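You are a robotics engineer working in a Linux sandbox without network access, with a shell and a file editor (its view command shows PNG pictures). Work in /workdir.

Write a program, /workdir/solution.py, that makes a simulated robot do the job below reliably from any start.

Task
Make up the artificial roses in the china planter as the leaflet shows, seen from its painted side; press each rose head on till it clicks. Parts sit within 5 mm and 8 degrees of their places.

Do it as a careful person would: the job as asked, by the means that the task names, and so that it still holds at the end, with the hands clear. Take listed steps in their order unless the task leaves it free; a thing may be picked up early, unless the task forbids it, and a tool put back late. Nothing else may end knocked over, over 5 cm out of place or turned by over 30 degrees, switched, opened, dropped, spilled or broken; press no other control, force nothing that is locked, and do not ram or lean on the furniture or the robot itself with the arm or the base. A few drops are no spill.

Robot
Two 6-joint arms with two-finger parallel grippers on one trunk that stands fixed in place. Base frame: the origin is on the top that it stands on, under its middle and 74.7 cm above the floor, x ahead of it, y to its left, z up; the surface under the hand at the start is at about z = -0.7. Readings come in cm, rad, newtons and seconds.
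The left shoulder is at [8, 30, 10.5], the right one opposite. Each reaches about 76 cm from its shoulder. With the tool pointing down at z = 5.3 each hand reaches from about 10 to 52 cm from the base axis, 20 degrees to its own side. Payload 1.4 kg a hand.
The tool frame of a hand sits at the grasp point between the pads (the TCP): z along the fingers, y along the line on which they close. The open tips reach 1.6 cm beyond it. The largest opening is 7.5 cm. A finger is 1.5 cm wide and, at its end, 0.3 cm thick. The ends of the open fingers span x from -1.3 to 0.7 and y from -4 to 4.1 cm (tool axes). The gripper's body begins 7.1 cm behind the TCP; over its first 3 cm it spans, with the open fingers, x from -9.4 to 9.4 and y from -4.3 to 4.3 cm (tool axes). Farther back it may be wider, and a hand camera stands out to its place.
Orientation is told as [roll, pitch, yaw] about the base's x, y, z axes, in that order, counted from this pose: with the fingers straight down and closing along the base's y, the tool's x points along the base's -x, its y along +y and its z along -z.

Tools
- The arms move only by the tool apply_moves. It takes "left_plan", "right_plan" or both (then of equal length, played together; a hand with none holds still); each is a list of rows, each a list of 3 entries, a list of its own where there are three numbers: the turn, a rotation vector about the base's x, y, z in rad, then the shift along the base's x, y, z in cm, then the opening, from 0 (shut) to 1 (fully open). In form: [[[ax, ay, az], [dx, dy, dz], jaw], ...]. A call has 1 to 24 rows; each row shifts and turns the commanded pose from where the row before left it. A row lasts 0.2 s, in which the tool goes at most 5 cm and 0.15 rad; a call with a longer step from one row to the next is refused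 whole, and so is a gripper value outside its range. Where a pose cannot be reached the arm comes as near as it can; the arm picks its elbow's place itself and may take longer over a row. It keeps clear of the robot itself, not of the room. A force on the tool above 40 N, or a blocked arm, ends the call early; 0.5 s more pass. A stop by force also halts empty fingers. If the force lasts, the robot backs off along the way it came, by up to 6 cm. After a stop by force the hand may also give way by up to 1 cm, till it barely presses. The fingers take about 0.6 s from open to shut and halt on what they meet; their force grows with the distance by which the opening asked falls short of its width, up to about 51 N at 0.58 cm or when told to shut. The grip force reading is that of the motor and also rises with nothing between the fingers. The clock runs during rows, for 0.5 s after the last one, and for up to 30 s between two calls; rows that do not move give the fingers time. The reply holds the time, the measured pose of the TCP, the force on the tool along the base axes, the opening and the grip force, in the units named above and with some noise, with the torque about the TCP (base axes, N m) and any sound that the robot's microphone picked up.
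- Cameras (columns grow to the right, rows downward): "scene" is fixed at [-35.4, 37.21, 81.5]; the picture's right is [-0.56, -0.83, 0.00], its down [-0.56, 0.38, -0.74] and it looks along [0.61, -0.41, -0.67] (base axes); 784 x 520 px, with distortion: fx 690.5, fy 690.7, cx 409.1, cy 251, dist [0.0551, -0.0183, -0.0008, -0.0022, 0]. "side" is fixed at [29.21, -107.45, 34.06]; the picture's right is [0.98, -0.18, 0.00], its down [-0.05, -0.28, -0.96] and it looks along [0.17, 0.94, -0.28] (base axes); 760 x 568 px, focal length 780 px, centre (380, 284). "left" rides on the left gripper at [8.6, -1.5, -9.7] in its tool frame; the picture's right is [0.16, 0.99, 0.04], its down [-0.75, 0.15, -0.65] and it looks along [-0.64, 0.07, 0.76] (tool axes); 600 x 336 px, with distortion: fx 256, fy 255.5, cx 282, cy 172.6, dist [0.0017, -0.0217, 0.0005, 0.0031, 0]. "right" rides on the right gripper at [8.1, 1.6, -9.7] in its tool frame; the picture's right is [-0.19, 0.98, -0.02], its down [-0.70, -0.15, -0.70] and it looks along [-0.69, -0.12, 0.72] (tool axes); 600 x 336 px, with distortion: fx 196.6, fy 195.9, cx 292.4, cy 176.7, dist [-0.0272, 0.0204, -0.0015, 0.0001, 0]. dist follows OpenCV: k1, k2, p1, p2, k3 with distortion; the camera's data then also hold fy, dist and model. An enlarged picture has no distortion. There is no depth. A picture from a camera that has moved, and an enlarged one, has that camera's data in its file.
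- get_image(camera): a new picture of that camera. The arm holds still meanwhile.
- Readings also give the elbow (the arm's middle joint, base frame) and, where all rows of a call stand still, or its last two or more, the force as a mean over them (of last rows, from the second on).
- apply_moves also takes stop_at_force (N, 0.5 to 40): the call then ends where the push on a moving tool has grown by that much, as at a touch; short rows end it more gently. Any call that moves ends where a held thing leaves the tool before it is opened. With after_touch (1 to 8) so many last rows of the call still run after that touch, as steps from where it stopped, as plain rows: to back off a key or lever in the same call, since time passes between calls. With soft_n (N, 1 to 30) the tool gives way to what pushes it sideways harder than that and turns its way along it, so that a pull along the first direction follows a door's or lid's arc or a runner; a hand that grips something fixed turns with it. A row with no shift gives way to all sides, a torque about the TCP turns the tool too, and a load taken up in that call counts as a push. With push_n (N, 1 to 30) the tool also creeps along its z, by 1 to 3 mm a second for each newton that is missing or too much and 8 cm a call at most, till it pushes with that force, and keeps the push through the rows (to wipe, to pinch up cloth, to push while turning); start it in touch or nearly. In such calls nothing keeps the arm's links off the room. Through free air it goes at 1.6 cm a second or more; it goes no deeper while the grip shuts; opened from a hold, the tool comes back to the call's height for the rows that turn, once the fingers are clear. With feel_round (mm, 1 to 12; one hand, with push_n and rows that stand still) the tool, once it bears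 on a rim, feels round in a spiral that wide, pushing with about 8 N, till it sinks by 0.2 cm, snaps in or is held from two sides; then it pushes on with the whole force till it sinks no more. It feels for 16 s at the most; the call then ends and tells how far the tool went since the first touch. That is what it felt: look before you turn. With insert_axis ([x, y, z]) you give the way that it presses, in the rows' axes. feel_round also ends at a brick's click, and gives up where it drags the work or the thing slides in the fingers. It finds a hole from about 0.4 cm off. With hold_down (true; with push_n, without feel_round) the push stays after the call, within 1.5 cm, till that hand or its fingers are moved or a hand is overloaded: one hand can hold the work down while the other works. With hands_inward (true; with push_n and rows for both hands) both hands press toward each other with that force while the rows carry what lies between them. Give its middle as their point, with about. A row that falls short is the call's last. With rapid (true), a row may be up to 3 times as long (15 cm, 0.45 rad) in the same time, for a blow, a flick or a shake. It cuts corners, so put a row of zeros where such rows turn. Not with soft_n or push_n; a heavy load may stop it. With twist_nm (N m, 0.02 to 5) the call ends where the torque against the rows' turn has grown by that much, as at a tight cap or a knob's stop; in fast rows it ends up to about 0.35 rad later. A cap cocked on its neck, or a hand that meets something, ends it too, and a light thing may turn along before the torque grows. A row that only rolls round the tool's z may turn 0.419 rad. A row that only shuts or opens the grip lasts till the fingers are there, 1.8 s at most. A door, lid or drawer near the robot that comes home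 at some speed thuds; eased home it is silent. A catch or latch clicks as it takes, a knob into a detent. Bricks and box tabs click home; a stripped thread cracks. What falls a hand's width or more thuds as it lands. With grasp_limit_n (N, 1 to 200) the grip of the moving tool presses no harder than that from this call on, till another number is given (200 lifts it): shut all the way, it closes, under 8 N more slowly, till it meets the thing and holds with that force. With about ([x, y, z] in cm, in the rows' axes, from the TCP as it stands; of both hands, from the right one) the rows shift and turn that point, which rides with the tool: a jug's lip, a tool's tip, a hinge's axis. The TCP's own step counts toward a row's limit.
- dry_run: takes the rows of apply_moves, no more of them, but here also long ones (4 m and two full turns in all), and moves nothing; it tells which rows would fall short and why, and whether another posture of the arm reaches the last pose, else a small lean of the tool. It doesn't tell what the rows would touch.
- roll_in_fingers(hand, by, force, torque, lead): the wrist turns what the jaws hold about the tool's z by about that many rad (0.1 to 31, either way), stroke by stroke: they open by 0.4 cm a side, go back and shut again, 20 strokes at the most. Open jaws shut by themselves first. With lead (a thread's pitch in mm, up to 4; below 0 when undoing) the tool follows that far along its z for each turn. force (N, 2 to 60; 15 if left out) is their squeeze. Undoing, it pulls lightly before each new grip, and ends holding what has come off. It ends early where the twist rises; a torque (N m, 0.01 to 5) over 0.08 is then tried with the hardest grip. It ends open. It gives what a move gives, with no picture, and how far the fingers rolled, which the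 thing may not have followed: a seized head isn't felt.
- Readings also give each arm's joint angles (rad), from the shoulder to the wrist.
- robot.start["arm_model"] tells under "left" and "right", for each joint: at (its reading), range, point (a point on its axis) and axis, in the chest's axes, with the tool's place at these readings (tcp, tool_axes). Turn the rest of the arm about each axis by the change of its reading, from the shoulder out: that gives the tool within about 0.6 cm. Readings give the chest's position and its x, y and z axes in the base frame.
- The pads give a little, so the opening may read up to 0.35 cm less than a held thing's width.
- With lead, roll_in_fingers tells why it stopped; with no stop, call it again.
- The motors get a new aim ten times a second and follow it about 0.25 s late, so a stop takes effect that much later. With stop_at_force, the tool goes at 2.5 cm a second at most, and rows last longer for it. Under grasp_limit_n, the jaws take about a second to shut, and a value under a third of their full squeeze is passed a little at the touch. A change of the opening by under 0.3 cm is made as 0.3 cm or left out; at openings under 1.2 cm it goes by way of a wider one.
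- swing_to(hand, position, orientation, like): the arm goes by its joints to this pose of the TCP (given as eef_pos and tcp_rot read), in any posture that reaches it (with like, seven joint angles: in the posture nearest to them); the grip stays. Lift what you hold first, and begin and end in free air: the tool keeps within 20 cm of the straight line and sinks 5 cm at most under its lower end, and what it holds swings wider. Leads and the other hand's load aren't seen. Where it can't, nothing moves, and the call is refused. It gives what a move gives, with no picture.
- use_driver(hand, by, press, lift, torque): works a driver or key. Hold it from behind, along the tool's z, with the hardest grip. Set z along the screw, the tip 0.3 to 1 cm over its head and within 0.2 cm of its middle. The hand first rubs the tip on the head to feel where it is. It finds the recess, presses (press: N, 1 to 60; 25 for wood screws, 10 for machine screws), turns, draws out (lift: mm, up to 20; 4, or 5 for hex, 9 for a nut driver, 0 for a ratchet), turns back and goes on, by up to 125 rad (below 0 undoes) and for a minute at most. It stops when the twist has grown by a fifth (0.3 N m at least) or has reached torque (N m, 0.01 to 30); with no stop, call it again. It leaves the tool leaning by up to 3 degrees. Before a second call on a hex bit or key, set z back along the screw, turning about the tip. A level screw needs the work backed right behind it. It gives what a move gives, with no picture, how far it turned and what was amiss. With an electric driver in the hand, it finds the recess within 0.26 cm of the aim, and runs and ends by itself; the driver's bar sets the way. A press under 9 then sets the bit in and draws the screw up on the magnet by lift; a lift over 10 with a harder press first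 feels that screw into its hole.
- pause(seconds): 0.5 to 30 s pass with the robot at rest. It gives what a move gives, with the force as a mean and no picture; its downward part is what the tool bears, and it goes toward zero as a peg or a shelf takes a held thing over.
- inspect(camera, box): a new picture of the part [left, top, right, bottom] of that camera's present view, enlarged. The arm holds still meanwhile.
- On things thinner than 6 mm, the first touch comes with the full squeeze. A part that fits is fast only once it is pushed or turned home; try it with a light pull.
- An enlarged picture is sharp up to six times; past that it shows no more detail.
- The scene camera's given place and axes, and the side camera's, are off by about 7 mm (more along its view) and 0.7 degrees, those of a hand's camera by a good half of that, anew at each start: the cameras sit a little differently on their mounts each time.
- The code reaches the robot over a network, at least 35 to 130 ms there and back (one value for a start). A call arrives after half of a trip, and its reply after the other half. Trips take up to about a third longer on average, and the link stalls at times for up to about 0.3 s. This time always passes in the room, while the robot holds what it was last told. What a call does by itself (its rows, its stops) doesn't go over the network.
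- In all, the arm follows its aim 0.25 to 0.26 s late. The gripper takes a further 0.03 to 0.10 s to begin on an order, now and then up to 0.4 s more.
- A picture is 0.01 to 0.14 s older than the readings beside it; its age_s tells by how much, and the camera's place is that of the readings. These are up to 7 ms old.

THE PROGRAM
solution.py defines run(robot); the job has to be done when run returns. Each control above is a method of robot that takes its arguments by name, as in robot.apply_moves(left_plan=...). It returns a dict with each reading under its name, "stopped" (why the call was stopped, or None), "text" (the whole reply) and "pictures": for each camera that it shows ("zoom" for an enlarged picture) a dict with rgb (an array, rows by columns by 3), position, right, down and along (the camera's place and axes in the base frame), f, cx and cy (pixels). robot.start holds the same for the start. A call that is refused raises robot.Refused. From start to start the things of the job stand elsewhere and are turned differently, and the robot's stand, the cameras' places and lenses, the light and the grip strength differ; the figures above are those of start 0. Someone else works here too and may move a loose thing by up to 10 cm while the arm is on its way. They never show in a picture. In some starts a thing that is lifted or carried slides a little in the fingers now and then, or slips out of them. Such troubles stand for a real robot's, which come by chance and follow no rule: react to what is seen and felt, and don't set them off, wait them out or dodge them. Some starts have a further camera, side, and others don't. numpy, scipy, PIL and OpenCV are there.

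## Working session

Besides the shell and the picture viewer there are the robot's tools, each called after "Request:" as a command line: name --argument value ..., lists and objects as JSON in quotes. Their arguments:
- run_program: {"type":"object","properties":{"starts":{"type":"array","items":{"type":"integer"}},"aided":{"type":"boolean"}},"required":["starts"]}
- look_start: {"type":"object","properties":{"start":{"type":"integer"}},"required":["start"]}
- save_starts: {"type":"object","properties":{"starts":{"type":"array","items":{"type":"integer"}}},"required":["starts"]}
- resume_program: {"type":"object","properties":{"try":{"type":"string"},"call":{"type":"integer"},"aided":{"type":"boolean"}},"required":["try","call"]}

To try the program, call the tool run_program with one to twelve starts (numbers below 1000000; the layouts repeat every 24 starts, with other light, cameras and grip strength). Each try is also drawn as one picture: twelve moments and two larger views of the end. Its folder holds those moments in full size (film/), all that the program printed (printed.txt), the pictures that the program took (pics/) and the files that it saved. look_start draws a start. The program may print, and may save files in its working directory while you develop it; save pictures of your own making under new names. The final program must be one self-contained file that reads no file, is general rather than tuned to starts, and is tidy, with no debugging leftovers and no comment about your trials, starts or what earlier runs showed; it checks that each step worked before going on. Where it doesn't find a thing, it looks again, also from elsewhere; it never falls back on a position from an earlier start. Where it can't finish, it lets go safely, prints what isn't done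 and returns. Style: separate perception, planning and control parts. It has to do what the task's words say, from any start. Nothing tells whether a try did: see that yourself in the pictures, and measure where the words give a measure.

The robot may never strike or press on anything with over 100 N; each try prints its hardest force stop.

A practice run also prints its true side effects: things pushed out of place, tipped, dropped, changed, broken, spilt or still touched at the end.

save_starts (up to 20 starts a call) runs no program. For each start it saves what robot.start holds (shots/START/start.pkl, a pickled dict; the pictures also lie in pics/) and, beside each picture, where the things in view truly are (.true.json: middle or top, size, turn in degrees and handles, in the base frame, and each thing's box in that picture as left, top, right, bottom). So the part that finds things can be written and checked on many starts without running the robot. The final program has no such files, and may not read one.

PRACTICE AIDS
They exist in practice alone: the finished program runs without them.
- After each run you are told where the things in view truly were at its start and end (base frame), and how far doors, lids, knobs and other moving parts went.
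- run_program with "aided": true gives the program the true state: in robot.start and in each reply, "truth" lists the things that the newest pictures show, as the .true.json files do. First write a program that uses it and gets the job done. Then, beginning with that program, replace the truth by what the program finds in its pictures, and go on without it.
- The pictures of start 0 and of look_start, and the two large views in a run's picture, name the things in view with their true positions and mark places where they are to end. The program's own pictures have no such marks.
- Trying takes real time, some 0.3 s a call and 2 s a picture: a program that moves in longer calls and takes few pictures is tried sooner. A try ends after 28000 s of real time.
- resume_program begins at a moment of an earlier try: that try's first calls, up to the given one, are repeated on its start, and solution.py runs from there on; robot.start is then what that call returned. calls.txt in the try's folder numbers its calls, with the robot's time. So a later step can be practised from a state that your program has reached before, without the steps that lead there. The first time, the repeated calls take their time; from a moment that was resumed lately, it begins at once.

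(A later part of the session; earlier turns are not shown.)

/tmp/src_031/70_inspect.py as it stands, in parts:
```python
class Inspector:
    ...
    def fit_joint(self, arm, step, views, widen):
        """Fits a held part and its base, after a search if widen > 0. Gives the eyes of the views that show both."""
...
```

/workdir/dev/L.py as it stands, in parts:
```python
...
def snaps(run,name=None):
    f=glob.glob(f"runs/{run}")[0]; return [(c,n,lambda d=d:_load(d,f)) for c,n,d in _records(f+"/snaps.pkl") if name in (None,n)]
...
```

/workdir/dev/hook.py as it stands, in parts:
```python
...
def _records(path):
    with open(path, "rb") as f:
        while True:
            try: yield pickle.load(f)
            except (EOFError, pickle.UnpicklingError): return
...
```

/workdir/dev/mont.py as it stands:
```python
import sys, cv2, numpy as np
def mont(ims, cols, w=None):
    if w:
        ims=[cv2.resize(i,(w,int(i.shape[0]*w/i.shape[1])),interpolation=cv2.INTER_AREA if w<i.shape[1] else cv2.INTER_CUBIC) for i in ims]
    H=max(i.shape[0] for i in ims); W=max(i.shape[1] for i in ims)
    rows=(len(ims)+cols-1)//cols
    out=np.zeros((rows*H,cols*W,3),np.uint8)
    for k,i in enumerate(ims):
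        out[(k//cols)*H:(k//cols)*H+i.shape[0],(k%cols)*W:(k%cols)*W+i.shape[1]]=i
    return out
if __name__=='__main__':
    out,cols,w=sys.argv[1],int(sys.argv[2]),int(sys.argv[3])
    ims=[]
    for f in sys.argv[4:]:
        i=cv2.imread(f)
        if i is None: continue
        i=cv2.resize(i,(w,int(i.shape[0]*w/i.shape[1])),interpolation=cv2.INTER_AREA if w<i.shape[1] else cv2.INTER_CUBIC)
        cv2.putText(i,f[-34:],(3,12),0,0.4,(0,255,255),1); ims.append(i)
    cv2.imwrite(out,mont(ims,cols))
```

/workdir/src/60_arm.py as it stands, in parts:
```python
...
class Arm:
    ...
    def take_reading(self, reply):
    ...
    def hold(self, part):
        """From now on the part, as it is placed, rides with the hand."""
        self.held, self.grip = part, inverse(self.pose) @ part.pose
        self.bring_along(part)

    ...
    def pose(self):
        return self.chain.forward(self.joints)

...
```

```bash
cd /workdir && cat dev/lean.py dev/final.py dev/L.py dev/hook.py exp/r.py; python3 dev/lean.py 032; python3 dev/final.py 032_start101
```

```text
exec(open('dev/L.py').read())
for run in sorted(glob.glob('runs/'+sys.argv[1]+'*')):
    R=list(_records(run+'/calls.pkl')); S=[i for i,(c,n,k,r) in enumerate(R) if 'snap' in str(r.get('heard'))]
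    if not S: continue
    i=S[-1]; out=[]; block=None
    for c,n,k,r in R[:i+16]:
        T=r.get('truth') or []
        for t in T:
            if t['name']=='stem block': block=np.array(t['centre'])
        if c<R[i][0]-1 or n!='apply_moves': continue
        roses=[t for t in T if 'rose head' in t['name'] and t['centre'][2]>18]
        h='left' if 'left_plan' in k else 'right'
        if roses: d=np.array(roses[0]['centre'])-block; out.append(('O' if k[h+'_plan'][0][2]>.3 else '')+f"{round(10*d[0])},{round(10*d[1])}")
    print(run[5:],' '.join(out))
exec(open('dev/L.py').read())
def final(run):
    T={}
    for c,n,k,r in _records(run+'/calls.pkl'):
        now={}
        for t in r.get('truth') or []: now.setdefault(t['name'],[]).append(t)
        T.update(now)
    P=true_part(T['china planter'][0]); out=[]
    for ts in T.values():
        for t in ts:
            p=true_part(t)
            if p and p.kind!='planter':
                l=apply(inverse(P.pose),np.array(t['centre'])); k=np.abs(HOLES*P.scale-l[0]).argmin()
                out.append((k,l[2],'%d %s d=%.2f,%.2f foot %.2f top %.2f tilt %d'%(k,p.name,l[0]-HOLES[k]*P.scale,l[1],(l[2]-t['size'][2]/2)/P.scale,(l[2]+t['size'][2]/2)/P.scale,t['tilt'])+(' yaw %d'%np.degrees(wrap(np.radians(t['yaw']-P.t['yaw']),math.pi)) if p.kind in('leaf','block') else '')))
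    for o in sorted(out): print(o[2])
if __name__=='__main__': final('runs/'+sys.argv[1])
import sys,pickle,json,glob,os,time
sys.path.insert(0,'/workdir/dev'); os.chdir('/workdir')
from mont import mont
for _f in sorted(glob.glob('/workdir/src/*.py'))+['dev/hook.py']: exec(compile(open(_f).read(),_f,'exec'))
def note(*a): print(*[round(float(v),2) if isinstance(v,(float,np.floating)) else v for v in a])
def snaps(run,name=None):
    f=glob.glob(f"runs/{run}")[0]; return [(c,n,lambda d=d:_load(d,f)) for c,n,d in _records(f+"/snaps.pkl") if name in (None,n)]
def unpack(d):
    v=View.__new__(View); v.maps={}; v.__dict__.update(d); v.rgb=cv2.imdecode(d['rgb'],1); return v
def loadlog(run):
    D=pickle.load(open(f'runs/{run}/log.pkl','rb')); D['views']=[unpack(d) for d in D['views']]
    D['close']=[(t,[unpack(d) for d in V]) for t,V in D.get('close',[])]
    S,size=D['sheet']; Lv=pose(rot_between(S[:3,2],sheet_pose(np.zeros(3),bearing(S[:3,2]))[:3,2])); D['sheet']=Lv@S,size
    for v in D['views']+[v for t,V in D['close'] for v in V]:
        v.camera=Lv@v.camera; v.balls=np.c_[apply(Lv,v.balls[:,:3]),v.balls[:,3]]; v.wedges=[np.c_[apply(Lv,w[:,:3]),w[:,3]] for w in v.wedges]
    return D
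def save(ims,cols,f='/tmp/m.png'): cv2.imwrite(f,mont([np.ascontiguousarray(i[...,::-1]) for i in ims],cols))
def truth(s):
    th={}
    for f in glob.glob(f'shots/{s}/pics/*.true.json'):
        for t in json.load(open(f))['things']: th[(t['name'],tuple(t['centre']))]=t
    return list(th.values())
def draw(v,parts,col=(255,0,255),im=None):
    im=v.rgb.copy() if im is None else im
    for p in parts:
        P=p.at(p.shape.edges(apply(inverse(p.pose),v.eye)/p.scale)[0]); P=P[v.shows(P,0,p.wedges())]
        for u in v.project(P): cv2.circle(im,tuple(int(k) for k in np.round(u*8)),7,col,-1,cv2.LINE_AA,3)
        if p.kind=='rose': cv2.polylines(im,[cv2.convexHull(v.project(p.at(revolved(*PETALS))).astype(np.int32))],True,col,1)
    return im


import weakref, resource, pickle, time, io, traceback
np.set_printoptions(precision=2, suppress=True, linewidth=220)
_T0 = time.time(); TRUTH = []; _PICS = {}
def note(*a):
    print(f"[{time.time()-_T0:.0f}|{time.process_time():.0f}|{Spy.calls}]", *[round(float(v), 2) if isinstance(v, (float, np.floating)) else v for v in a], file=open("notes.txt", "a"))
DRIFT = {}
def note_drift(seen, drifts, pivot):
    for row in seen:
        for p, d in zip(row, drifts):
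            if p: DRIFT[p.view.camera.tobytes()] = d
class Spy:
    calls = 0
    def __init__(s, r): s.r = r; s.start = r.start; s.Refused = r.Refused; s.eat("start", {}, r.start)
    def eat(s, name, k, reply):
        with open("calls.pkl", "ab") as f: pickle.dump((Spy.calls, name, k, {a: b for a, b in reply.items() if a not in ("pictures", "text")}), f)
        reply.pop("truth", None)
        for p in (reply.get("pictures") or {}).values():
            if name == "inspect": p["rgb"] = np.ascontiguousarray(p["rgb"]); _PICS[id(p["rgb"])] = Spy.calls, weakref.finalize(p["rgb"], _PICS.pop, id(p["rgb"]), None)
        if reply.get("stopped") or reply.get("heard"): note("  !!", name, reply.get("stopped"), reply.get("heard"))
    def __getattr__(s, name):
        def call(**k):
            Spy.calls += 1; reply = getattr(s.r, name)(**k); s.eat(name, k, reply); return reply
        return call
class _P(pickle.Pickler):
    def persistent_id(s, o):
        if isinstance(o, Spy): return ("robot", 0)
        if isinstance(o, type) and globals().get(o.__name__) is o: return ("class", o.__name__)
        if isinstance(o, Shape): return ("shape", next(n for n, x in SHAPES.items() if x is o))
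        if isinstance(o, np.ndarray) and o.ndim == 3 and o.dtype == np.uint8: return ("pic", (_PICS[id(o)][0] if id(o) in _PICS else -1, o.shape))
@functools.cache
def _files(folder):
    import glob
    files = sorted(glob.glob(folder + "/pics/*_zoom.png"), key=lambda f: int(f.split("/")[-1].split("_")[0]))
    calls = [r[0] for r in _records(folder + "/calls.pkl") if r[1] == "inspect"]
    return dict(zip(calls[::-1], files[::-1]))
def _load(data, folder, robot=None):
    class U(pickle.Unpickler):
        def persistent_load(s, p):
            if p[0] == "pic":
                im = cv2.imread(_files(folder)[p[1][0]]) if p[1][0] >= 0 else None
                return np.zeros(p[1][1], np.uint8) if im is None else np.ascontiguousarray(im[..., ::-1])
            return robot if p[0] == "robot" else globals()[p[1]] if p[0] == "class" else SHAPES[p[1]]
    import zlib
    return U(io.BytesIO(zlib.decompress(data))).load()
def _records(path):
    with open(path, "rb") as f:
        while True:
            try: yield pickle.load(f)
            except (EOFError, pickle.UnpicklingError): return
def _snap(cls, name):
    plain = getattr(cls, name)
    def wrapped(*a, **k):
        import zlib
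        b = io.BytesIO(); _P(b).dump(a)
        with open("snaps.pkl", "ab") as f: pickle.dump((Spy.calls, name, zlib.compress(b.getvalue(), 1)), f)
        return plain(*a, **k)
    setattr(cls, name, wrapped)
def true_part(t):
    n = t["name"].replace("china ", "").replace("stem block", "block").replace("flower ", "").replace(" pair", "").replace(" head", "")
    if n not in SHAPES: return None
    sh = SHAPES[n]; ext = np.ptp(sh.corners, axis=0)
    sc = t["size"][2] / (2 * sh.bulk[0]) if "stem" in n else max(t["size"][:2]) / {"planter": 26.5, "block": 25.1, "leaf": 11.1}.get(n, 4.7)
    R = rot_z(np.radians(t["yaw"] + 90 * (n == "leaf")))
    p = Part(n, pose(R, np.array(t["centre"]) - UP * t["size"][2] / 2), sc); p.t = t; return p
RESUME = None
KIT = ("planter", "block", *STEM_ROW, "leaf", *[c + " rose" for c in ROSE_COLOURS])
_run = run
def run(robot):
    for c, n in ((Inspector, "fit"), (Inspector, "fit_joint"), (Job, "take_step"), (Job, "fetch"), (Survey, "find_kit"), (Survey, "find"), (Fitter, "carry"), (Job, "finish")): _snap(c, n)
    robot = Spy(robot)
    try:
        if RESUME:
            folder = "/workdir/runs/" + RESUME[0]
            job = _load([r for r in _records(folder + "/snaps.pkl") if r[0] == RESUME[1] and r[1] in ("take_step", "finish", "fetch")][0][2], folder, robot)[0]
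            job.steps = job.steps[:RESUME[2]]
            try: job.assemble()
            except Trouble as t: print("gave up", t)
            job.finish()
        else: _run(robot)
    except Exception:
        note(traceback.format_exc()); print(traceback.format_exc()[-700:])
    note("END", resource.getrusage(resource.RUSAGE_SELF).ru_maxrss // 1024, "MB")
RESUME = ("030_start7", 434, 9)
_take = Fitter.take
_F = [4, 6, 3, 5, 5, 5, 5, 5, 5]
def take(s, part, grasp):
    HANDLING["leaf"].force = _F.pop(0); return _take(s, part, grasp)
Fitter.take = take
032_start100 -2,-2 -2,-1 0,3 1,3 0,3 0,2 -1,3 O-2,-4 O-2,-4 O-2,-4 -2,-4 O-2,-4 O-2,-4
032_start101 -2,-1 2,0 2,0 2,0 1,0 O0,0 O0,0 O0,0 0,0 O0,0
032_start103 1,1 1,0 6,0 6,1 6,0 6,-1 6,-1 O-1,-5 O-1,-5 O-1,-5 -1,-5 O-1,-5
032_start104 
032_start107 0,-2 3,-3 5,-1 6,-1 7,-3 7,-3 5,-3 O-2,-5 O-2,-5 O-2,-5 -2,-5 O-2,-5
032_start108 0,-2 2,-1 2,-2 2,-1 1,-1 O-1,0 O-1,0 O-1,0 -1,0 O-1,0
032_start109 -2,2 2,3 4,1 4,0 5,1 5,1 4,2 O0,-5 O0,-5 O0,-5 O0,-5 0,-5
032_start117 -4,1 -1,3 0,4 0,4 0,3 0,3 1,3 O-2,4 O-2,4 O-2,4 -2,4 O-2,4
032_start96 -1,-2 -2,-3 -1,-2 -1,-3 O-3,-5 O-3,-5 O-3,-5 -3,-5 O-3,-5
032_start99 0,0 3,-1 4,-1 3,-1 3,-3 3,-3 3,-3 O5,-4 O5,-4 O5,-4 5,-4 O5,-4
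0 short stem d=-0.07,-0.01 foot 1.03 top 12.74 tilt 0
0 yellow rose d=-0.07,-0.01 foot 11.71 top 15.20 tilt 0
1 medium stem d=-0.18,-0.06 foot 1.03 top 16.02 tilt 0
1 leaf d=-0.18,-0.06 foot 10.48 top 12.33 tilt 0 yaw 0
1 white rose d=-0.18,-0.06 foot 15.10 top 18.59 tilt 0
2 block d=-0.09,-0.11 foot 1.03 top 7.19 tilt 0 yaw -1
2 long stem d=-0.09,-0.11 foot 0.98 top 19.36 tilt 0
2 leaf d=-0.09,-0.11 foot 13.87 top 15.72 tilt 0 yaw -1
2 blue rose d=-0.09,-0.11 foot 18.39 top 21.88 tilt 0
3 medium stem d=-0.10,-0.15 foot 1.03 top 16.02 tilt 0
3 leaf d=-0.10,-0.25 foot 10.48 top 12.33 tilt 0 yaw 0
3 red rose d=-0.10,-0.15 foot 15.10 top 18.59 tilt 0
4 short stem d=-0.12,-0.10 foot 1.03 top 12.74 tilt 0
4 pink rose d=-0.12,-0.10 foot 11.71 top 15.20 tilt 0
```

```bash
cd /workdir && cat > dev/lean2.py <<'E'
exec(open('dev/L.py').read())
for run in sys.argv[1:]:
    R=list(_records('runs/'+run+'/calls.pkl')); S=[i for i,(c,n,k,r) in enumerate(R) if 'snap' in str(r.get('heard'))]
    i=S[-1]; c0,_,ld=[s for s in snaps(run,'fit_joint') if s[0]<R[i][0]][-1]
    insp,arm,step,views,w=ld(); insp.fit_joint(arm,step,views,w); arm.hold(step.part)
    print(run,arm.hand,'backlash',arm.backlash*1000,'tool z',arm.pose[:3,2],'y',arm.pose[:3,1]); t0=None; m0=step.mouth
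    for c,n,k,r in R:
        if c<c0-3 or c>R[i][0]+10: continue
        T=r.get('truth') or []
        for t in T:
            if t['name']=='stem block': block=np.array(t['centre'])
        if n!='apply_moves': continue
        if c>c0: arm.take_reading(r)
        ro=[t for t in T if 'rose head' in t['name'] and t['centre'][2]>18]; st=[t for t in T if 'long' in t['name']]
        if ro and st: print(c,'est',10*(step.part.middle-m0),'true',10*(np.array(ro[0]['centre'])-block),ro[0]['tilt'],'stem',10*(np.array(st[0]['centre'])-block),'F',arm.force,'w',arm.width,r.get('heard') and 'snap')
E
python3 dev/lean2.py 032_start103 032_start109 032_start100 032_start117 | cut -c1-190
```

```text
  joint 0 [0.89 0.89 0.89 0.79] [0.27, 0.7] rel [-0.06 -0.    0.42] tilt [0.   0.01] [-0. -0.] twist 0.0 sd [0.05 0.03 0.03] slip [ 0.04  0.01 -0.06] cross 0.82
032_start103 right backlash [2.81 0.4  0.01 0.3  0.8  0.6 ] tool z [ 0.4   0.5  -0.77] y [-0.76  0.65  0.03]
992 est [-0.5   0.19 21.35] true [  0.   0. 171.] 4 stem [-1.  0. 60.] F [-0.2 -1.1 -0.3] w 4.51 None
995 est [-0.69 -0.48 19.03] true [  0.   0. 168.] 4 stem [-1.  0. 60.] F [2.  2.7 0.7] w 4.51 None
996 est [-0.16  0.12 19.29] true [  0.   0. 169.] 4 stem [-1.  0. 60.] F [-1.2 -0.1 -0.8] w 4.51 None
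997 est [ 0.21  0.4  14.38] true [  0.   1. 164.] 5 stem [-1.  0. 60.] F [1.1 1.9 1.8] w 4.51 None
998 est [ 0.51  0.81 10.16] true [  1.   1. 160.] 5 stem [ 0.  0. 60.] F [1.7 2.1 0.6] w 4.51 None
999 est [0.32 0.5  8.13] true [  1.   1. 158.] 4 stem [ 0.  0. 60.] F [1.  0.8 3.7] w 4.51 None
1000 est [ 0.19 -0.36  5.95] true [  1.   0. 157.] 4 stem [ 0.  0. 60.] F [ 1.7 -0.6  5. ] w 4.49 snap
1001 est [3.79 1.05 5.83] true [  6.   0. 157.] 2 stem [ 2.  0. 59.] F [1.1 0.  6.5] w 4.49 None
1002 est [4.32 1.7  6.92] true [  6.   1. 157.] 2 stem [ 2.  0. 60.] F [ 0.4 -0.7  1.6] w 4.49 None
1003 est [4.31 1.69 7.19] true [  6.   0. 157.] 2 stem [ 2.  0. 60.] F [ 0.6 -0.6 -0.6] w 4.49 None
1004 est [ 4.76 -0.24  7.43] true [  6.  -1. 157.] 2 stem [ 2.  0. 60.] F [1.7 1.7 1.4] w 4.49 None
1005 est [ 4.7  -0.3   7.16] true [  6.  -1. 157.] 2 stem [ 2.  0. 60.] F [ 1.6 -0.1 -0.1] w 4.49 None
1006 est [ 0.08 -0.08  6.12] true [ -1.  -5. 157.] 1 stem [-1. -2. 60.] F [0.7 0.4 0.8] w 5.61 None
1007 est [-7.32 -7.74 14.9 ] true [ -1.  -5. 157.] 1 stem [-1. -2. 60.] F [ 1.3  0.1 -0.5] w 5.61 None
1008 est [-14.41 -15.71  29.89] true [ -1.  -5. 157.] 1 stem [-1. -2. 60.] F [ 0.5  0.8 -0.6] w 5.61 None
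  joint 0 [0.57 0.89 0.85 0.83] [0.42, 0.7] rel [-0.01  0.06  0.35] tilt [0. 0.] [-0.01 -0.  ] twist 0.0 sd [0.04 0.05 0.03] slip [ 0.03  0.04 -0.04] cross 1.0
032_start109 left backlash [2.52 0.4  0.01 0.3  0.8  0.6 ] tool z [ 0.42 -0.39 -0.82] y [ 0.66  0.75 -0.01]
875 est [-0.02  0.66 22.63] true [  1.   1. 194.] 2 stem [ 1.  1. 67.] F [ 0.4 -1.5  1.3] w 5.05 None
876 est [-0.02  0.66 22.63] true [  1.   2. 189.] 2 stem [ 1.  1. 67.] F [ 0.4 -1.5  1.3] w 5.05 None
879 est [-0.01  0.82 22.11] true [  1.   1. 188.] 2 stem [ 1.  1. 67.] F [-0.3 -0.2 -0.8] w 5.05 None
880 est [ 0.1   0.83 22.11] true [  1.   1. 188.] 2 stem [ 1.  1. 67.] F [-0.6  0.4 -1.2] w 5.05 None
881 est [ 0.15 -0.85 23.98] true [  2.   0. 191.] 2 stem [ 1.  1. 67.] F [-0.3  1.3 -1.9] w 5.05 None
882 est [ 0.46 -0.51 21.27] true [  2.   0. 187.] 2 stem [ 1.  1. 67.] F [ 2.  -1.8  1.2] w 5.05 None
883 est [-1.27  0.78 16.11] true [  0.   1. 182.] 2 stem [ 0.  1. 67.] F [-0.7 -0.4  0.8] w 5.05 None
884 est [-0.41  0.32 12.87] true [  1.   1. 179.] 2 stem [ 1.  1. 67.] F [ 0.5 -0.8  1.1] w 5.05 None
885 est [ 0.38 -0.28 12.23] true [  2.   0. 179.] 2 stem [ 1.  1. 67.] F [ 0.9 -0.7  0.7] w 5.05 None
886 est [-3.7   2.46  8.22] true [ -2.   2. 176.] 2 stem [-1.  1. 67.] F [-1.2  0.7  2.1] w 5.05 None
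887 est [-0.64  2.64  6.03] true [  2.   3. 174.] 1 stem [ 1.  1. 66.] F [ 0.7 -0.1  6.6] w 5.05 snap
888 est [ 3.89 -0.46  6.44] true [  4.   1. 174.] 1 stem [ 2.  0. 66.] F [0.4 0.8 6.8] w 5.05 None
889 est [ 4.49 -0.45  7.76] true [  4.   0. 175.] 2 stem [ 1.  0. 67.] F [-0.6 -0.3  1.3] w 5.05 None
890 est [3.51 0.2  8.21] true [  5.   1. 175.] 2 stem [ 2.  0. 67.] F [ 1.3 -0.4 -0.6] w 5.05 None
891 est [3.12 0.9  9.41] true [  5.   1. 176.] 2 stem [ 2.  0. 68.] F [ 0.6 -0.1 -0.8] w 5.05 None
892 est [2.25 1.32 9.34] true [  4.   2. 176.] 2 stem [ 1.  1. 68.] F [1.8 0.8 1.5] w 5.05 None
893 est [0.49 0.37 9.06] true [  0.  -5. 175.] 2 stem [ 0. -2. 67.] F [ 1.  -0.5  0.8] w 6.15 None
894 est [-8.38  8.16 22.51] true [  0.  -5. 175.] 2 stem [ 0. -2. 67.] F [ 0.5 -0.5  0. ] w 6.15 None
895 est [-15.44  14.74  36.32] true [  0.  -5. 175.] 2 stem [ 0. -2. 67.] F [-0.7 -0.5 -1.1] w 6.15 None
  joint 0 [0.83 0.88 0.85 0.82] [0.97, 0.6] rel [ 0.06 -0.08  0.45] tilt [-0.02 -0.  ] [ 0.   -0.01] twist 0.0 sd [0.04 0.05 0.03] slip [ 0.01  0.   -0.02] cross 0.92
032_start100 right backlash [2.32 0.4  0.01 0.3  0.8  0.6 ] tool z [ 0.23  0.53 -0.82] y [-0.94  0.35 -0.03]
1122 est [ 0.23 -0.82 21.47] true [  0.  -2. 169.] 2 stem [ 0. -1. 59.] F [-1.2 -1.1 -1.6] w 4.44 None
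1123 est [ 0.23 -0.82 21.47] true [  0.  -2. 170.] 2 stem [ 0. -1. 59.] F [-1.2 -1.1 -1.6] w 4.44 None
1126 est [ 0.12 -1.   20.66] true [  0.  -2. 169.] 2 stem [ 0. -1. 59.] F [0.2 0.5 1.1] w 4.44 None
1127 est [ 0.12 -1.01 20.56] true [  0.  -2. 169.] 2 stem [ 0. -1. 59.] F [ 0.5  0.1 -0.1] w 4.44 None
1128 est [ 0.12 -1.01 20.56] true [  0.  -2. 169.] 2 stem [ 0. -1. 59.] F [-0.8  0.4  0.1] w 4.44 None
1129 est [ 0.12 -1.01 20.56] true [  0.  -2. 169.] 2 stem [ 0. -1. 59.] F [ 0.7 -0.2  0.4] w 4.44 None
1130 est [-0.29 -1.96  9.27] true [ -1.  -3. 157.] 1 stem [ 0. -1. 59.] F [3.  2.9 2.5] w 4.44 None
1131 est [ 0.35 -0.38  8.87] true [  0.  -2. 158.] 1 stem [ 0.  0. 59.] F [-0.7  0.6  0. ] w 4.44 None
1132 est [0.93 1.04 8.91] true [  1.   0. 157.] 1 stem [ 1.  0. 59.] F [2.2 2.4 4. ] w 4.44 None
1133 est [0.63 1.01 9.16] true [  1.   0. 157.] 2 stem [ 1.  0. 59.] F [2.2 2.  1.7] w 4.44 None
1134 est [-0.01  1.44  8.99] true [  0.   0. 157.] 2 stem [ 0.  1. 59.] F [1.4 2.7 1.6] w 4.44 None
1135 est [-2.16 -1.89  7.48] true [ -3.  -3. 157.] 2 stem [-1. -1. 59.] F [0.6 1.8 4.3] w 4.44 None
1136 est [-2.23 -2.41  6.88] true [ -3.  -3. 157.] 1 stem [-1. -1. 59.] F [-1.3 -1.6  4.9] w 4.44 None
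1137 est [-2.08 -1.94  5.9 ] true [ -2.  -2. 156.] 1 stem [-1. -1. 59.] F [-0.7 -0.6 10.2] w 4.44 None
1138 est [-1.57 -1.45  4.11] true [ -2.  -1. 155.] 1 stem [-1.  0. 59.] F [-1.5 -1.5 11.1] w 4.44 snap
1139 est [1.15 3.72 5.36] true [  0.   3. 156.] 1 stem [ 1.  2. 59.] F [-0.2 -0.5  6.4] w 4.44 None
1140 est [1.43 4.69 8.71] true [  1.   3. 157.] 1 stem [ 1.  2. 61.] F [-1.4 -2.8 -1. ] w 4.44 None
1141 est [0.2  2.9  9.97] true [  0.   3. 158.] 1 stem [ 0.  1. 62.] F [ 0.8  1.7 -0.5] w 4.44 None
1142 est [ 0.34  2.42 10.08] true [  0.   2. 158.] 1 stem [-1.  0. 62.] F [ 0.1  1.4 -1.5] w 4.44 None
1143 est [-0.15  1.47 11.52] true [ -1.   3. 160.] 1 stem [-1.  1. 63.] F [ 0.3  0.4 -0.3] w 4.44 None
1144 est [-0.86  0.67 14.61] true [ -2.  -4. 156.] 2 stem [-1. -2. 59.] F [ 0.4  1.9 -0.6] w 5.64 None
1145 est [ -3.12 -10.08  30.16] true [ -2.  -4. 156.] 2 stem [-1. -2. 59.] F [ 0.8  0.3 -0.7] w 5.64 None
1146 est [ -7.29 -20.55  45.73] true [ -2.  -4. 156.] 2 stem [-1. -2. 59.] F [-0.5  0.5 -1.3] w 5.64 None
  joint 0 [0.77 0.83 0.85 0.86] [1.0, 0.62] rel [-0.01  0.05  0.36] tilt [0.01 0.  ] [ 0.01 -0.01] twist 0.0 sd [0.04 0.04 0.04] slip [-0.01  0.02 -0.03] cross 1.0
032_start117 right backlash [2.27 0.4  0.01 0.3  0.8  0.6 ] tool z [ 0.35  0.42 -0.84] y [-0.77  0.64  0.  ]
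812 est [ 0.17  0.55 22.  ] true [ -2.   0. 183.] 2 stem [-1.  0. 65.] F [-1.4 -0.7 -1. ] w 4.9 None
813 est [ 0.17  0.55 22.  ] true [ -1.   1. 184.] 2 stem [-1.  0. 65.] F [-1.4 -0.7 -1. ] w 4.9 None
816 est [ 0.11  0.51 22.42] true [ -1.   1. 184.] 2 stem [-1.  0. 65.] F [1.4 0.7 2. ] w 4.9 None
817 est [-0.67  0.   20.49] true [ -2.   0. 182.] 2 stem [-1.  0. 65.] F [1.4 1.2 1.5] w 4.9 None
818 est [-0.45  0.06 20.57] true [ -2.   0. 182.] 2 stem [-1.  0. 65.] F [-0.9 -1.4 -1.9] w 4.9 None
819 est [-0.31  0.16 21.19] true [ -2.   0. 183.] 2 stem [-1.  0. 65.] F [-0.9  0.  -1.5] w 4.9 None
820 est [ 0.8   0.5  15.98] true [  0.   1. 178.] 2 stem [-1.  0. 65.] F [1.4 1.2 1.7] w 4.9 None
821 est [ 0.29  0.11 11.45] true [ -1.   1. 173.] 2 stem [-1.  0. 65.] F [2.  1.  1.7] w 4.9 None
822 est [-1.13  2.08 11.65] true [ -2.   2. 173.] 2 stem [-1.  1. 65.] F [ 0.1 -0.5 -0.9] w 4.9 None
823 est [-3.23  0.41  8.75] true [ -4.   1. 171.] 3 stem [-1.  0. 65.] F [ 0.1 -0.1  2.8] w 4.9 None
824 est [-0.03  2.13  6.46] true [ -1.   3. 169.] 2 stem [-1.  1. 65.] F [2.2 2.  9.3] w 4.9 snap
825 est [1.18 3.01 6.41] true [  0.   4. 170.] 1 stem [ 0.  1. 65.] F [1.6 0.5 5.8] w 4.9 None
826 est [0.9  3.48 7.74] true [  0.   4. 170.] 1 stem [ 0.  1. 65.] F [1.8 1.6 2.8] w 4.9 None
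827 est [1.15 3.03 7.43] true [  0.   3. 170.] 1 stem [ 0.  1. 65.] F [-1.8 -1.  -1.2] w 4.9 None
828 est [1.18 2.73 7.63] true [  0.   3. 170.] 1 stem [ 0.  1. 65.] F [-0.6  0.  -0.5] w 4.9 None
829 est [0.95 2.59 7.75] true [  1.   3. 170.] 1 stem [ 1.  1. 65.] F [ 0.8  0.6 -0.9] w 4.9 None
830 est [-2.15  0.69  7.57] true [ -2.   4. 170.] 2 stem [-1.  1. 65.] F [-0.5  0.4 -1.7] w 6.01 None
831 est [-8.25 -5.24 18.53] true [ -2.   4. 170.] 2 stem [-1.  1. 65.] F [ 0.3 -0.1 -1. ] w 6.01 None
832 est [-14.32 -14.12  35.68] true [ -2.   4. 170.] 2 stem [-1.  1. 65.] F [-0.3  0.1 -0.3] w 6.01 None
```

```bash
cd /workdir && cat dev/n.sh; for s in 103 108 107 104 99; do echo == $s; grep -n -E "TROUBLE|\] take|grip|!!" runs/032_start$s/notes.txt | grep -B3 -E "TROUBLE" | cut -c1-170 | grep -v "^--" | head -40; done
```

```text
#!/bin/sh
# n.sh run from to : notes between call numbers
awk -F'[]|[]' -v a=$2 -v b=$3 '$4>=a && $4<=b' /workdir/runs/$1/notes.txt | sed 's/^\[[0-9]*|[0-9]*|\([0-9]*\)\]/\1/; s/  */ /g; s/\[ /[/g; s/ \]/]/g; s/\([[ -]\)0\.\([0-9]\)/\1.\2/g' | cut -c1-${4:-190}
== 103
144:[660|47|420] take leaf -1.42 left tilt 0.6 [-0.5   0.1   1.97] [29.34 49.57  0.38] None
147:[671|47|428]   grip [ 0.03 -0.06 -0.06] 0.84 [-0.9 -0.2 -0.1]
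162:[710|48|457] take leaf -2.08 left tilt 0.5 [-0.42  0.09  2.01] [55.17 42.31  0.36] None
164:[716|48|461] TROUBLE the leaf is not where it was
194:[847|56|552] take leaf -1.5 left tilt 0.5 [ 0.4  -0.17  2.01] [52.91 30.18  0.32] None
197:[857|56|561]   grip [-0.06  0.06  0.04] 0.82 [-2.2  0.5  0.2]
212:[901|58|588] take blue rose -0.77 left tilt 0.6 [-0.14  0.24  2.52] [ 17.37 -21.5    0.17] None
214:[907|58|592] TROUBLE the blue rose is not where it was
283:[1223|68|766]   !! apply_moves None snap
288:[1244|68|776] take white rose -1.83 right tilt 0.68 [-0.22  0.22  2.49] [ 33.05 -46.16   0.1 ] None
291:[1257|68|784]   grip [ 0.   -0.01 -0.09] 3.46 [0.  0.4 0.1]
294:[1274|69|791] TROUBLE a straight move of the right arm is out of reach
296:[1274|69|791] TROUBLE the white rose cannot be placed as it is held
300:[1307|70|810] take white rose -2.25 right tilt 0.75 [-0.34  0.    2.47] [ 49.58 -32.02  -0.  ] None
303:[1321|70|820]   grip [ 0.   -0.05  0.03] 3.46 [1.5 0.1 0.7]
306:[1338|71|826] TROUBLE a straight move of the right arm is out of reach
308:[1340|71|827] TROUBLE the white rose cannot be placed as it is held
312:[1377|76|846] take white rose -2.43 right tilt 0.75 [-0.17 -0.3   2.47] [19.46 18.17  0.27] None
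315:[1393|76|857]   grip [0.07 0.   0.04] 3.51 [-0.7 -0.7 -0.2]
318:[1408|77|864] TROUBLE a straight move of the right arm is out of reach
320:[1410|77|865] TROUBLE the white rose cannot be placed as it is held
324:[1439|79|884] take white rose -2.22 right tilt 0.75 [ 0.17 -0.3   2.47] [19.58 18.22  0.22] None
327:[1451|79|893]   grip [0.07 0.03 0.05] 3.53 [ 0.  -1.1  0.8]
340:[1519|79|923] TROUBLE the white rose did not click
353:[1579|80|950] TROUBLE the white rose did not click
== 108
39:[414|42|272] take block -0.82 left tilt 0.45 [0.   0.   5.76] [27.76  0.49 -0.16] None
42:[424|42|280]   grip [-0.04 -0.03 -0.12] 5.12 [-0.3  0.6  1.4]
51:[466|43|299] TROUBLE the block stuck in the planter
61:[523|44|319] TROUBLE the block stuck in the planter
65:[561|45|338] take block -1.44 left tilt 0.55 [0.   0.   5.77] [28.01 -0.65 -0.07] None
68:[575|45|351]   grip [0.01 0.   0.05] 5.12 [ 0.7 -0.9  0. ]
70:[580|45|353] TROUBLE the block cannot be placed as it is held
72:[582|45|354] TROUBLE the block cannot be placed as it is held
321:[1478|70|1002]   grip [-0.02 -0.04 -0.08] 3.63 [-0.8  1.3  1.4]
329:[1516|70|1022]   !! apply_moves None snap
334:[1530|70|1030] take white rose -1.05 left tilt 0.68 [-0.22  0.22  2.55] [37.06 -9.83 -0.24] None
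336:[1536|71|1034] TROUBLE the white rose is not where it was
== 107
198:[871|78|554]   grip [-0.1   0.03 -0.07] 0.89 [-0.7 -0.2 -0.2]
201:[899|82|570] take leaf -0.87 right tilt 0.5 [0.4  0.17 2.11] [17.99 -4.76 -0.4 ] None
204:[918|83|581]   grip [-0.03 -0.03 -0.1 ] 1.22 [ 0.7  1.9 -0.1]
220:[972|88|612] TROUBLE no hand can get at the yellow rose
222:[985|94|616] TROUBLE no hand can get at the yellow rose
== 104
169:[751|55|497]   grip [ 0.1   0.06 -0.01] 0.78 [ 1.3 -0.3  0. ]
185:[805|58|528] take leaf -1.97 left tilt 0.7 [0.57 0.12 1.86] [26.86  1.07  8.95] None
188:[821|58|539]   grip [-0.07 -0.07 -0.01] 1.11 [-0.4  0.9 -0.2]
194:[831|59|547] TROUBLE no hand can get at the leaf
196:[840|61|551] TROUBLE no hand can get at the leaf
199:[855|64|559] TROUBLE no hand can get at the leaf
201:[863|66|563] TROUBLE no hand can get at the leaf
204:[877|69|572] TROUBLE no hand can get at the leaf
206:[884|71|576] TROUBLE no hand can get at the leaf
288:[1285|82|834]   !! apply_moves None snap
293:[1308|83|844] take red rose -0.96 right tilt 0.6 [-0.07 -0.27  2.43] [44.14  5.82 -0.89] None
296:[1322|83|854]   grip [-0.07 -0.06 -0.  ] 3.36 [ 0.1 -0.4  1.3]
326:[1468|85|956] TROUBLE the red rose did not find the medium stem
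348:[1605|86|1015] TROUBLE the red rose did not click
352:[1643|88|1037] take red rose -0.68 right tilt 0.6 [-0.07 -0.27  2.43] [21.22 19.   -1.02] None
355:[1657|88|1047]   grip [0.06 0.03 0.11] 3.28 [-0.3 -1.9  0. ]
368:[1724|88|1071] TROUBLE the red rose did not click
384:[1788|89|1106] TROUBLE the red rose did not click
388:[1827|91|1127] take red rose -0.7 right tilt 0.6 [-0.07 -0.27  2.43] [21.31 18.83 -1.04] None
391:[1839|91|1138]   grip [0.07 0.09 0.08] 3.28 [0.3 0.3 0.7]
401:[1886|91|1163] TROUBLE the red rose did not click
423:[1975|92|1214] TROUBLE the red rose did not click
427:[2012|94|1236] take red rose -0.72 right tilt 0.6 [-0.   -0.28  2.43] [23.79 22.7  -1.08] None
430:[2024|94|1246]   grip [-0.04  0.01  0.05] 3.36 [-1.1 -1.7  0.7]
443:[2082|95|1273] TROUBLE the red rose did not click
452:[2128|95|1295] TROUBLE the red rose did not click
== 99
95:[586|56|346] take medium stem -1.27 right tilt 0.75 [-0.14  0.24 14.07] [40.5   2.38  0.14] None
98:[601|57|355]   grip [-0.03  0.06  0.08] 0.45 [-1.  -2.3 -0.3]
113:[644|61|386] take short stem -0.96 left tilt 0.62 [0.16 0.16 8.94] [38.72 16.45  0.48] None
115:[652|61|390] TROUBLE the short stem is not where it was
117:[661|65|394] take short stem -1.08 left tilt 0.75 [0.14 0.24 8.9 ] [37.78 15.55  0.43] None
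120:[671|65|401]   grip [ 0.03 -0.02 -0.11] 0.61 [-1.  -0.4  0.7]
135:[710|69|431] take short stem -0.83 right tilt 0.62 [-0.16  0.16 10.23] [37.53 10.98  0.33] None
137:[718|69|435] TROUBLE the short stem is not where it was
283:[1308|103|774]   !! apply_moves None snap
288:[1335|107|784] take red rose -8.32 right tilt 2.99 [-0.13 -0.03 -0.57] [ 29.58 -65.57   4.17] [23.86  1.81 30.87]
291:[1351|108|792]   grip [-0.06  0.01  0.08] 0.0 [-1.3  1.5  0.6]
292:[1351|108|792] TROUBLE the fingers missed the red rose
```

```bash
cd /workdir && for f in runs/03[02]_start*/notes.txt; do echo -n "$(echo $f | cut -d/ -f2) "; awk '/\] take .* rose/{c=$3; t=$8} /\] take (leaf|block|.* stem)/{c=""} /  grip/{if(c!=""){s=$0; sub(/^[^]]*\][^]]*\] /,"",s); split(s,a," "); printf "%s:%s(%s) ", substr(c,1,1), a[1], t}}' $f; echo; done; dev/n.sh 032_start108 280 372 200; dev/n.sh 032_start107 600 650
```

```text
030_start10 b:3.78(0.6) w:3.78(0.68) p:3.78(0.6) y:3.76(0.6) r:3.88(0.6) 
030_start19 b:3.45(0.6) b:3.42(0.6) r:3.43(0.6) p:3.48(0.6) y:3.34(0.6) w:3.42(0.6) w:3.45(0.6) 
030_start2 b:3.36(0.6) p:3.38(0.6) y:3.38(0.45) y:3.4(0.6) r:3.31(0.6) w:3.36(0.6) 
030_start22 b:3.78(0.6) y:3.8(0.6) p:3.76(0.75) w:3.74(0.6) r:3.8(0.6) 
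030_start3 y:3.82(0.75) b:3.82(0.6) w:3.77(0.6) p:3.85(0.6) y:3.98(0.6) r:3.87(0.6) 
030_start4 y:3.45(0.6) p:3.48(0.6) b:3.51(0.6) w:3.45(0.6) r:3.45(0.08) r:3.42(0.6) 
030_start6 b:3.81(0.53) b:3.72(0.6) p:3.89(0.6) y:3.84(0.22) y:3.84(0.6) r:3.77(0.6) w:3.75(0.6) 
030_start7 
030_start8 r:0.0(0.6) 
030_start9 b:3.76(0.6) w:3.82(0.6) p:3.8(0.6) y:3.82(0.6) r:3.74(0.6) r:3.83(0.6) 
032_start100 y:3.54(0.6) p:3.62(0.6) p:2.8(0.6) p:3.48(0.6) b:3.56(0.6) w:3.56(0.6) r:3.56(0.0) r:3.56(0.6) 
032_start101 p:3.54(0.15) y:3.56(0.6) p:3.54(0.6) w:3.54(0.68) r:3.51(0.6) b:3.54(0.6) 
032_start103 b:3.49(0.6) p:3.49(0.15) p:3.55(0.6) y:3.53(0.75) r:3.51(0.6) w:3.46(0.68) w:3.46(0.75) w:3.51(0.75) w:3.53(0.75) w:3.51(0.68) 
032_start104 y:3.36(0.6) b:3.34(0.6) r:3.36(0.6) r:3.28(0.6) r:3.28(0.6) r:3.36(0.6) r:3.34(0.15) 
032_start107 y:3.85(0.22) y:3.85(0.6) p:3.92(0.6) w:3.85(0.6) r:3.89(0.6) b:3.85(0.6) 
032_start108 y:3.63(0.6) p:3.63(0.68) b:3.63(0.6) w:3.53(1.2) w:3.66(0.68) r:3.6(0.75) 
032_start109 b:3.93(0.68) p:3.93(0.6) y:0.95(2.84) y:4.59(0.6) r:3.96(0.6) w:3.96(0.6) 
032_start117 b:3.81(0.6) y:3.81(0.08) y:3.81(0.6) p:3.72(0.6) w:4.0(0.83) r:3.78(0.6) 
032_start119 
032_start96 y:3.67(0.0) y:3.7(0.6) p:3.61(0.6) w:3.67(0.6) r:3.67(0.6) b:3.67(0.6) 
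032_start97 y:3.7(0.45) y:3.69(0.6) y:3.76(0.6) y:3.79(0.6) y:3.75(0.6) 
032_start99 y:3.92(0.75) b:3.92(0.6) w:3.94(0.6) p:3.96(0.6) y:3.92(0.6) r:0.0(2.99) r:3.98(0.6) 
280 grip [-.04 -.03 -.12] 5.12 [-.3 .6 1.4]
282 carry -.44 [-.56 .93 .76 1.08 .27 .56]
286 joint 1 [.91 .97 .89 .66] [.93, .78] rel [.53 -.43 4.12] tilt [-.28 -.03] [0. 0.] twist .0 sd [.1 .16 .04] slip [-.05 -.06 -.06] cross .98
293 dip [.33 -.19 .13] [2. -2.1 2.8]
295 block [-.05 -.05 .48] [-2.5 .7 -.1]
296 block [-.03 -.11 1.34] [-3.2 .8 .2]
297 block [-.01 .04 1.09] [-2.7 1.4 1.5]
298 block [-.05 .1 1.49] [-.4 .6 5.4]
299 down 2.57 [3.4 -.4 11.]
299 TROUBLE the block stuck in the planter
300 carry -.39 [-.57 .92 .76 1.1 .27 .56]
305 joint 1 [.37 .42 0. .57] [.67, .86] rel [-2.08 .07 .98] tilt [-.18 -.08] [0. 0.] twist .0 sd [.12 .11 .1] slip [-.08 -.68 .31] cross .99
308 joint 1 [.42 .52 .34 0. .67 .59] [.63, .56] rel [-2.23 1.44 1.75] tilt [-.1 -.22] [0. 0.] twist .03 sd [.1 .06 .06] slip [.87 -.35 -.73] cross .99
314 dip [-1.62 1.15 .2] [-2.7 1.2 -1.6]
315 block [.14 .11 .01] [-1.2 .9 -1.2]
316 block [-.08 .19 .81] [-1.9 2. 1.7]
317 block [-.1 .13 1.06] [-1.6 .5 1.7]
318 block [-.02 -.05 1.88] [-.3 .6 5.2]
319 down 2.85 [.8 .6 8.8]
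319 TROUBLE the block stuck in the planter
322 carry -.44 [-.78 .16 2.07 .44 .45 .73]
334 place block [1.49 1.55 1.53] [.96 .95] .95 [28.01 -.65 -.07] [-0. -0. 1.]
338 place planter [1.59] [.96 .86] .97 [50.29 -3.57 -.12] [0. 0. 1.]
338 take block -1.44 left tilt .55 [0. 0. 5.77] [28.01 -.65 -.07] None
342 place block [1.56] [.96] .96 [28.03 -.59 -.17] [-0. -.01 1.]
342 confirm [.1 .03 .07]
351 grip [.01 0. .05] 5.12 [.7 -.9 0.]
353 carry -inf [-.57 1.07 .48 1.15 .32 .52]
353 TROUBLE the block cannot be placed as it is held
354 carry -inf [-.57 1.07 .48 1.15 .32 .52]
354 TROUBLE the block cannot be placed as it is held
355 carry -.3 [-.9 .37 1.74 .61 .37 .62]
367 place block [1.88] [.98 .97] .94 [28.02 -5.73 -.13] [-0. -.01 1.]
371 place planter [2.01] [.85 .96] .89 [50.21 -3.69 -.07] [0. 0. 1.]
371 take block -1.45 left tilt .55 [2.01 -0. 5.77] [28.02 -5.73 -.13] None
600 sink 1.52 1.6 .04 [1.3 1.1 1.2]
601 sink 2.34 2.33 .08 [.5 .3 1.]
602 sink 3.16 3.1 .05 [1.5 1.6 .9]
603 sink 3.98 4.02 .03 [1.4 .7 2.2]
604 sink 4.8 4.86 .01 [.6 1.1 1.3]
605 sink 5.62 5.62 .07 [1.9 1.5 1.6]
607 joint 0 [.75 .74 0. .84] [.82, .97] rel [.11 -.01 -5.63] tilt [-0. -.01] [-0. -0.] twist -.01 sd [.23 .12 .21] slip [-.02 -.01 .02] cross .97
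607 straight .06 5.63 [1.9 1.5 1.6]
612 place leaf [1.5] [.86 .91] .89 [34.25 -10.69 14.19] [-0. 0. 1.]
612 check leaf offset .05 high -.08 twist -.0 True
612 TROUBLE no hand can get at the yellow rose
616 place yellow rose [1.01 .6 .72 .65 .78 .76 .64 .57 .65 .73 .75 .56 .68 .66] .96 [15.86 -35.24 -.16] [-.01 .06 1.]
616 TROUBLE no hand can get at the yellow rose
620 place yellow rose [1.05 .57 .69 .9 .78 .76 .62 .56 .83 .79 .65 .69 .55 .66] .98 [15.73 -35.36 -.18] [.03 .09 1.]
625 place planter [1.88] [.86 .9] .92 [34.25 -10.8 -.06] [-0. -0. 1.]
625 take yellow rose -20.35 right tilt .22 [.08 -.08 2.75] [15.73 -35.36 -.18] [18.62 -15.04 -.32]
629 place yellow rose [1.01] .96 [15.49 -35.28 .13] [.03 .09 1.]
629 confirm [.26 -.17 -.25]
635 grip [.04 -.02 -.02] 3.85 [.5 .1 -.1]
637 carry -.6 [1.1 .16 2.14 1.07 .08 -.4]
```

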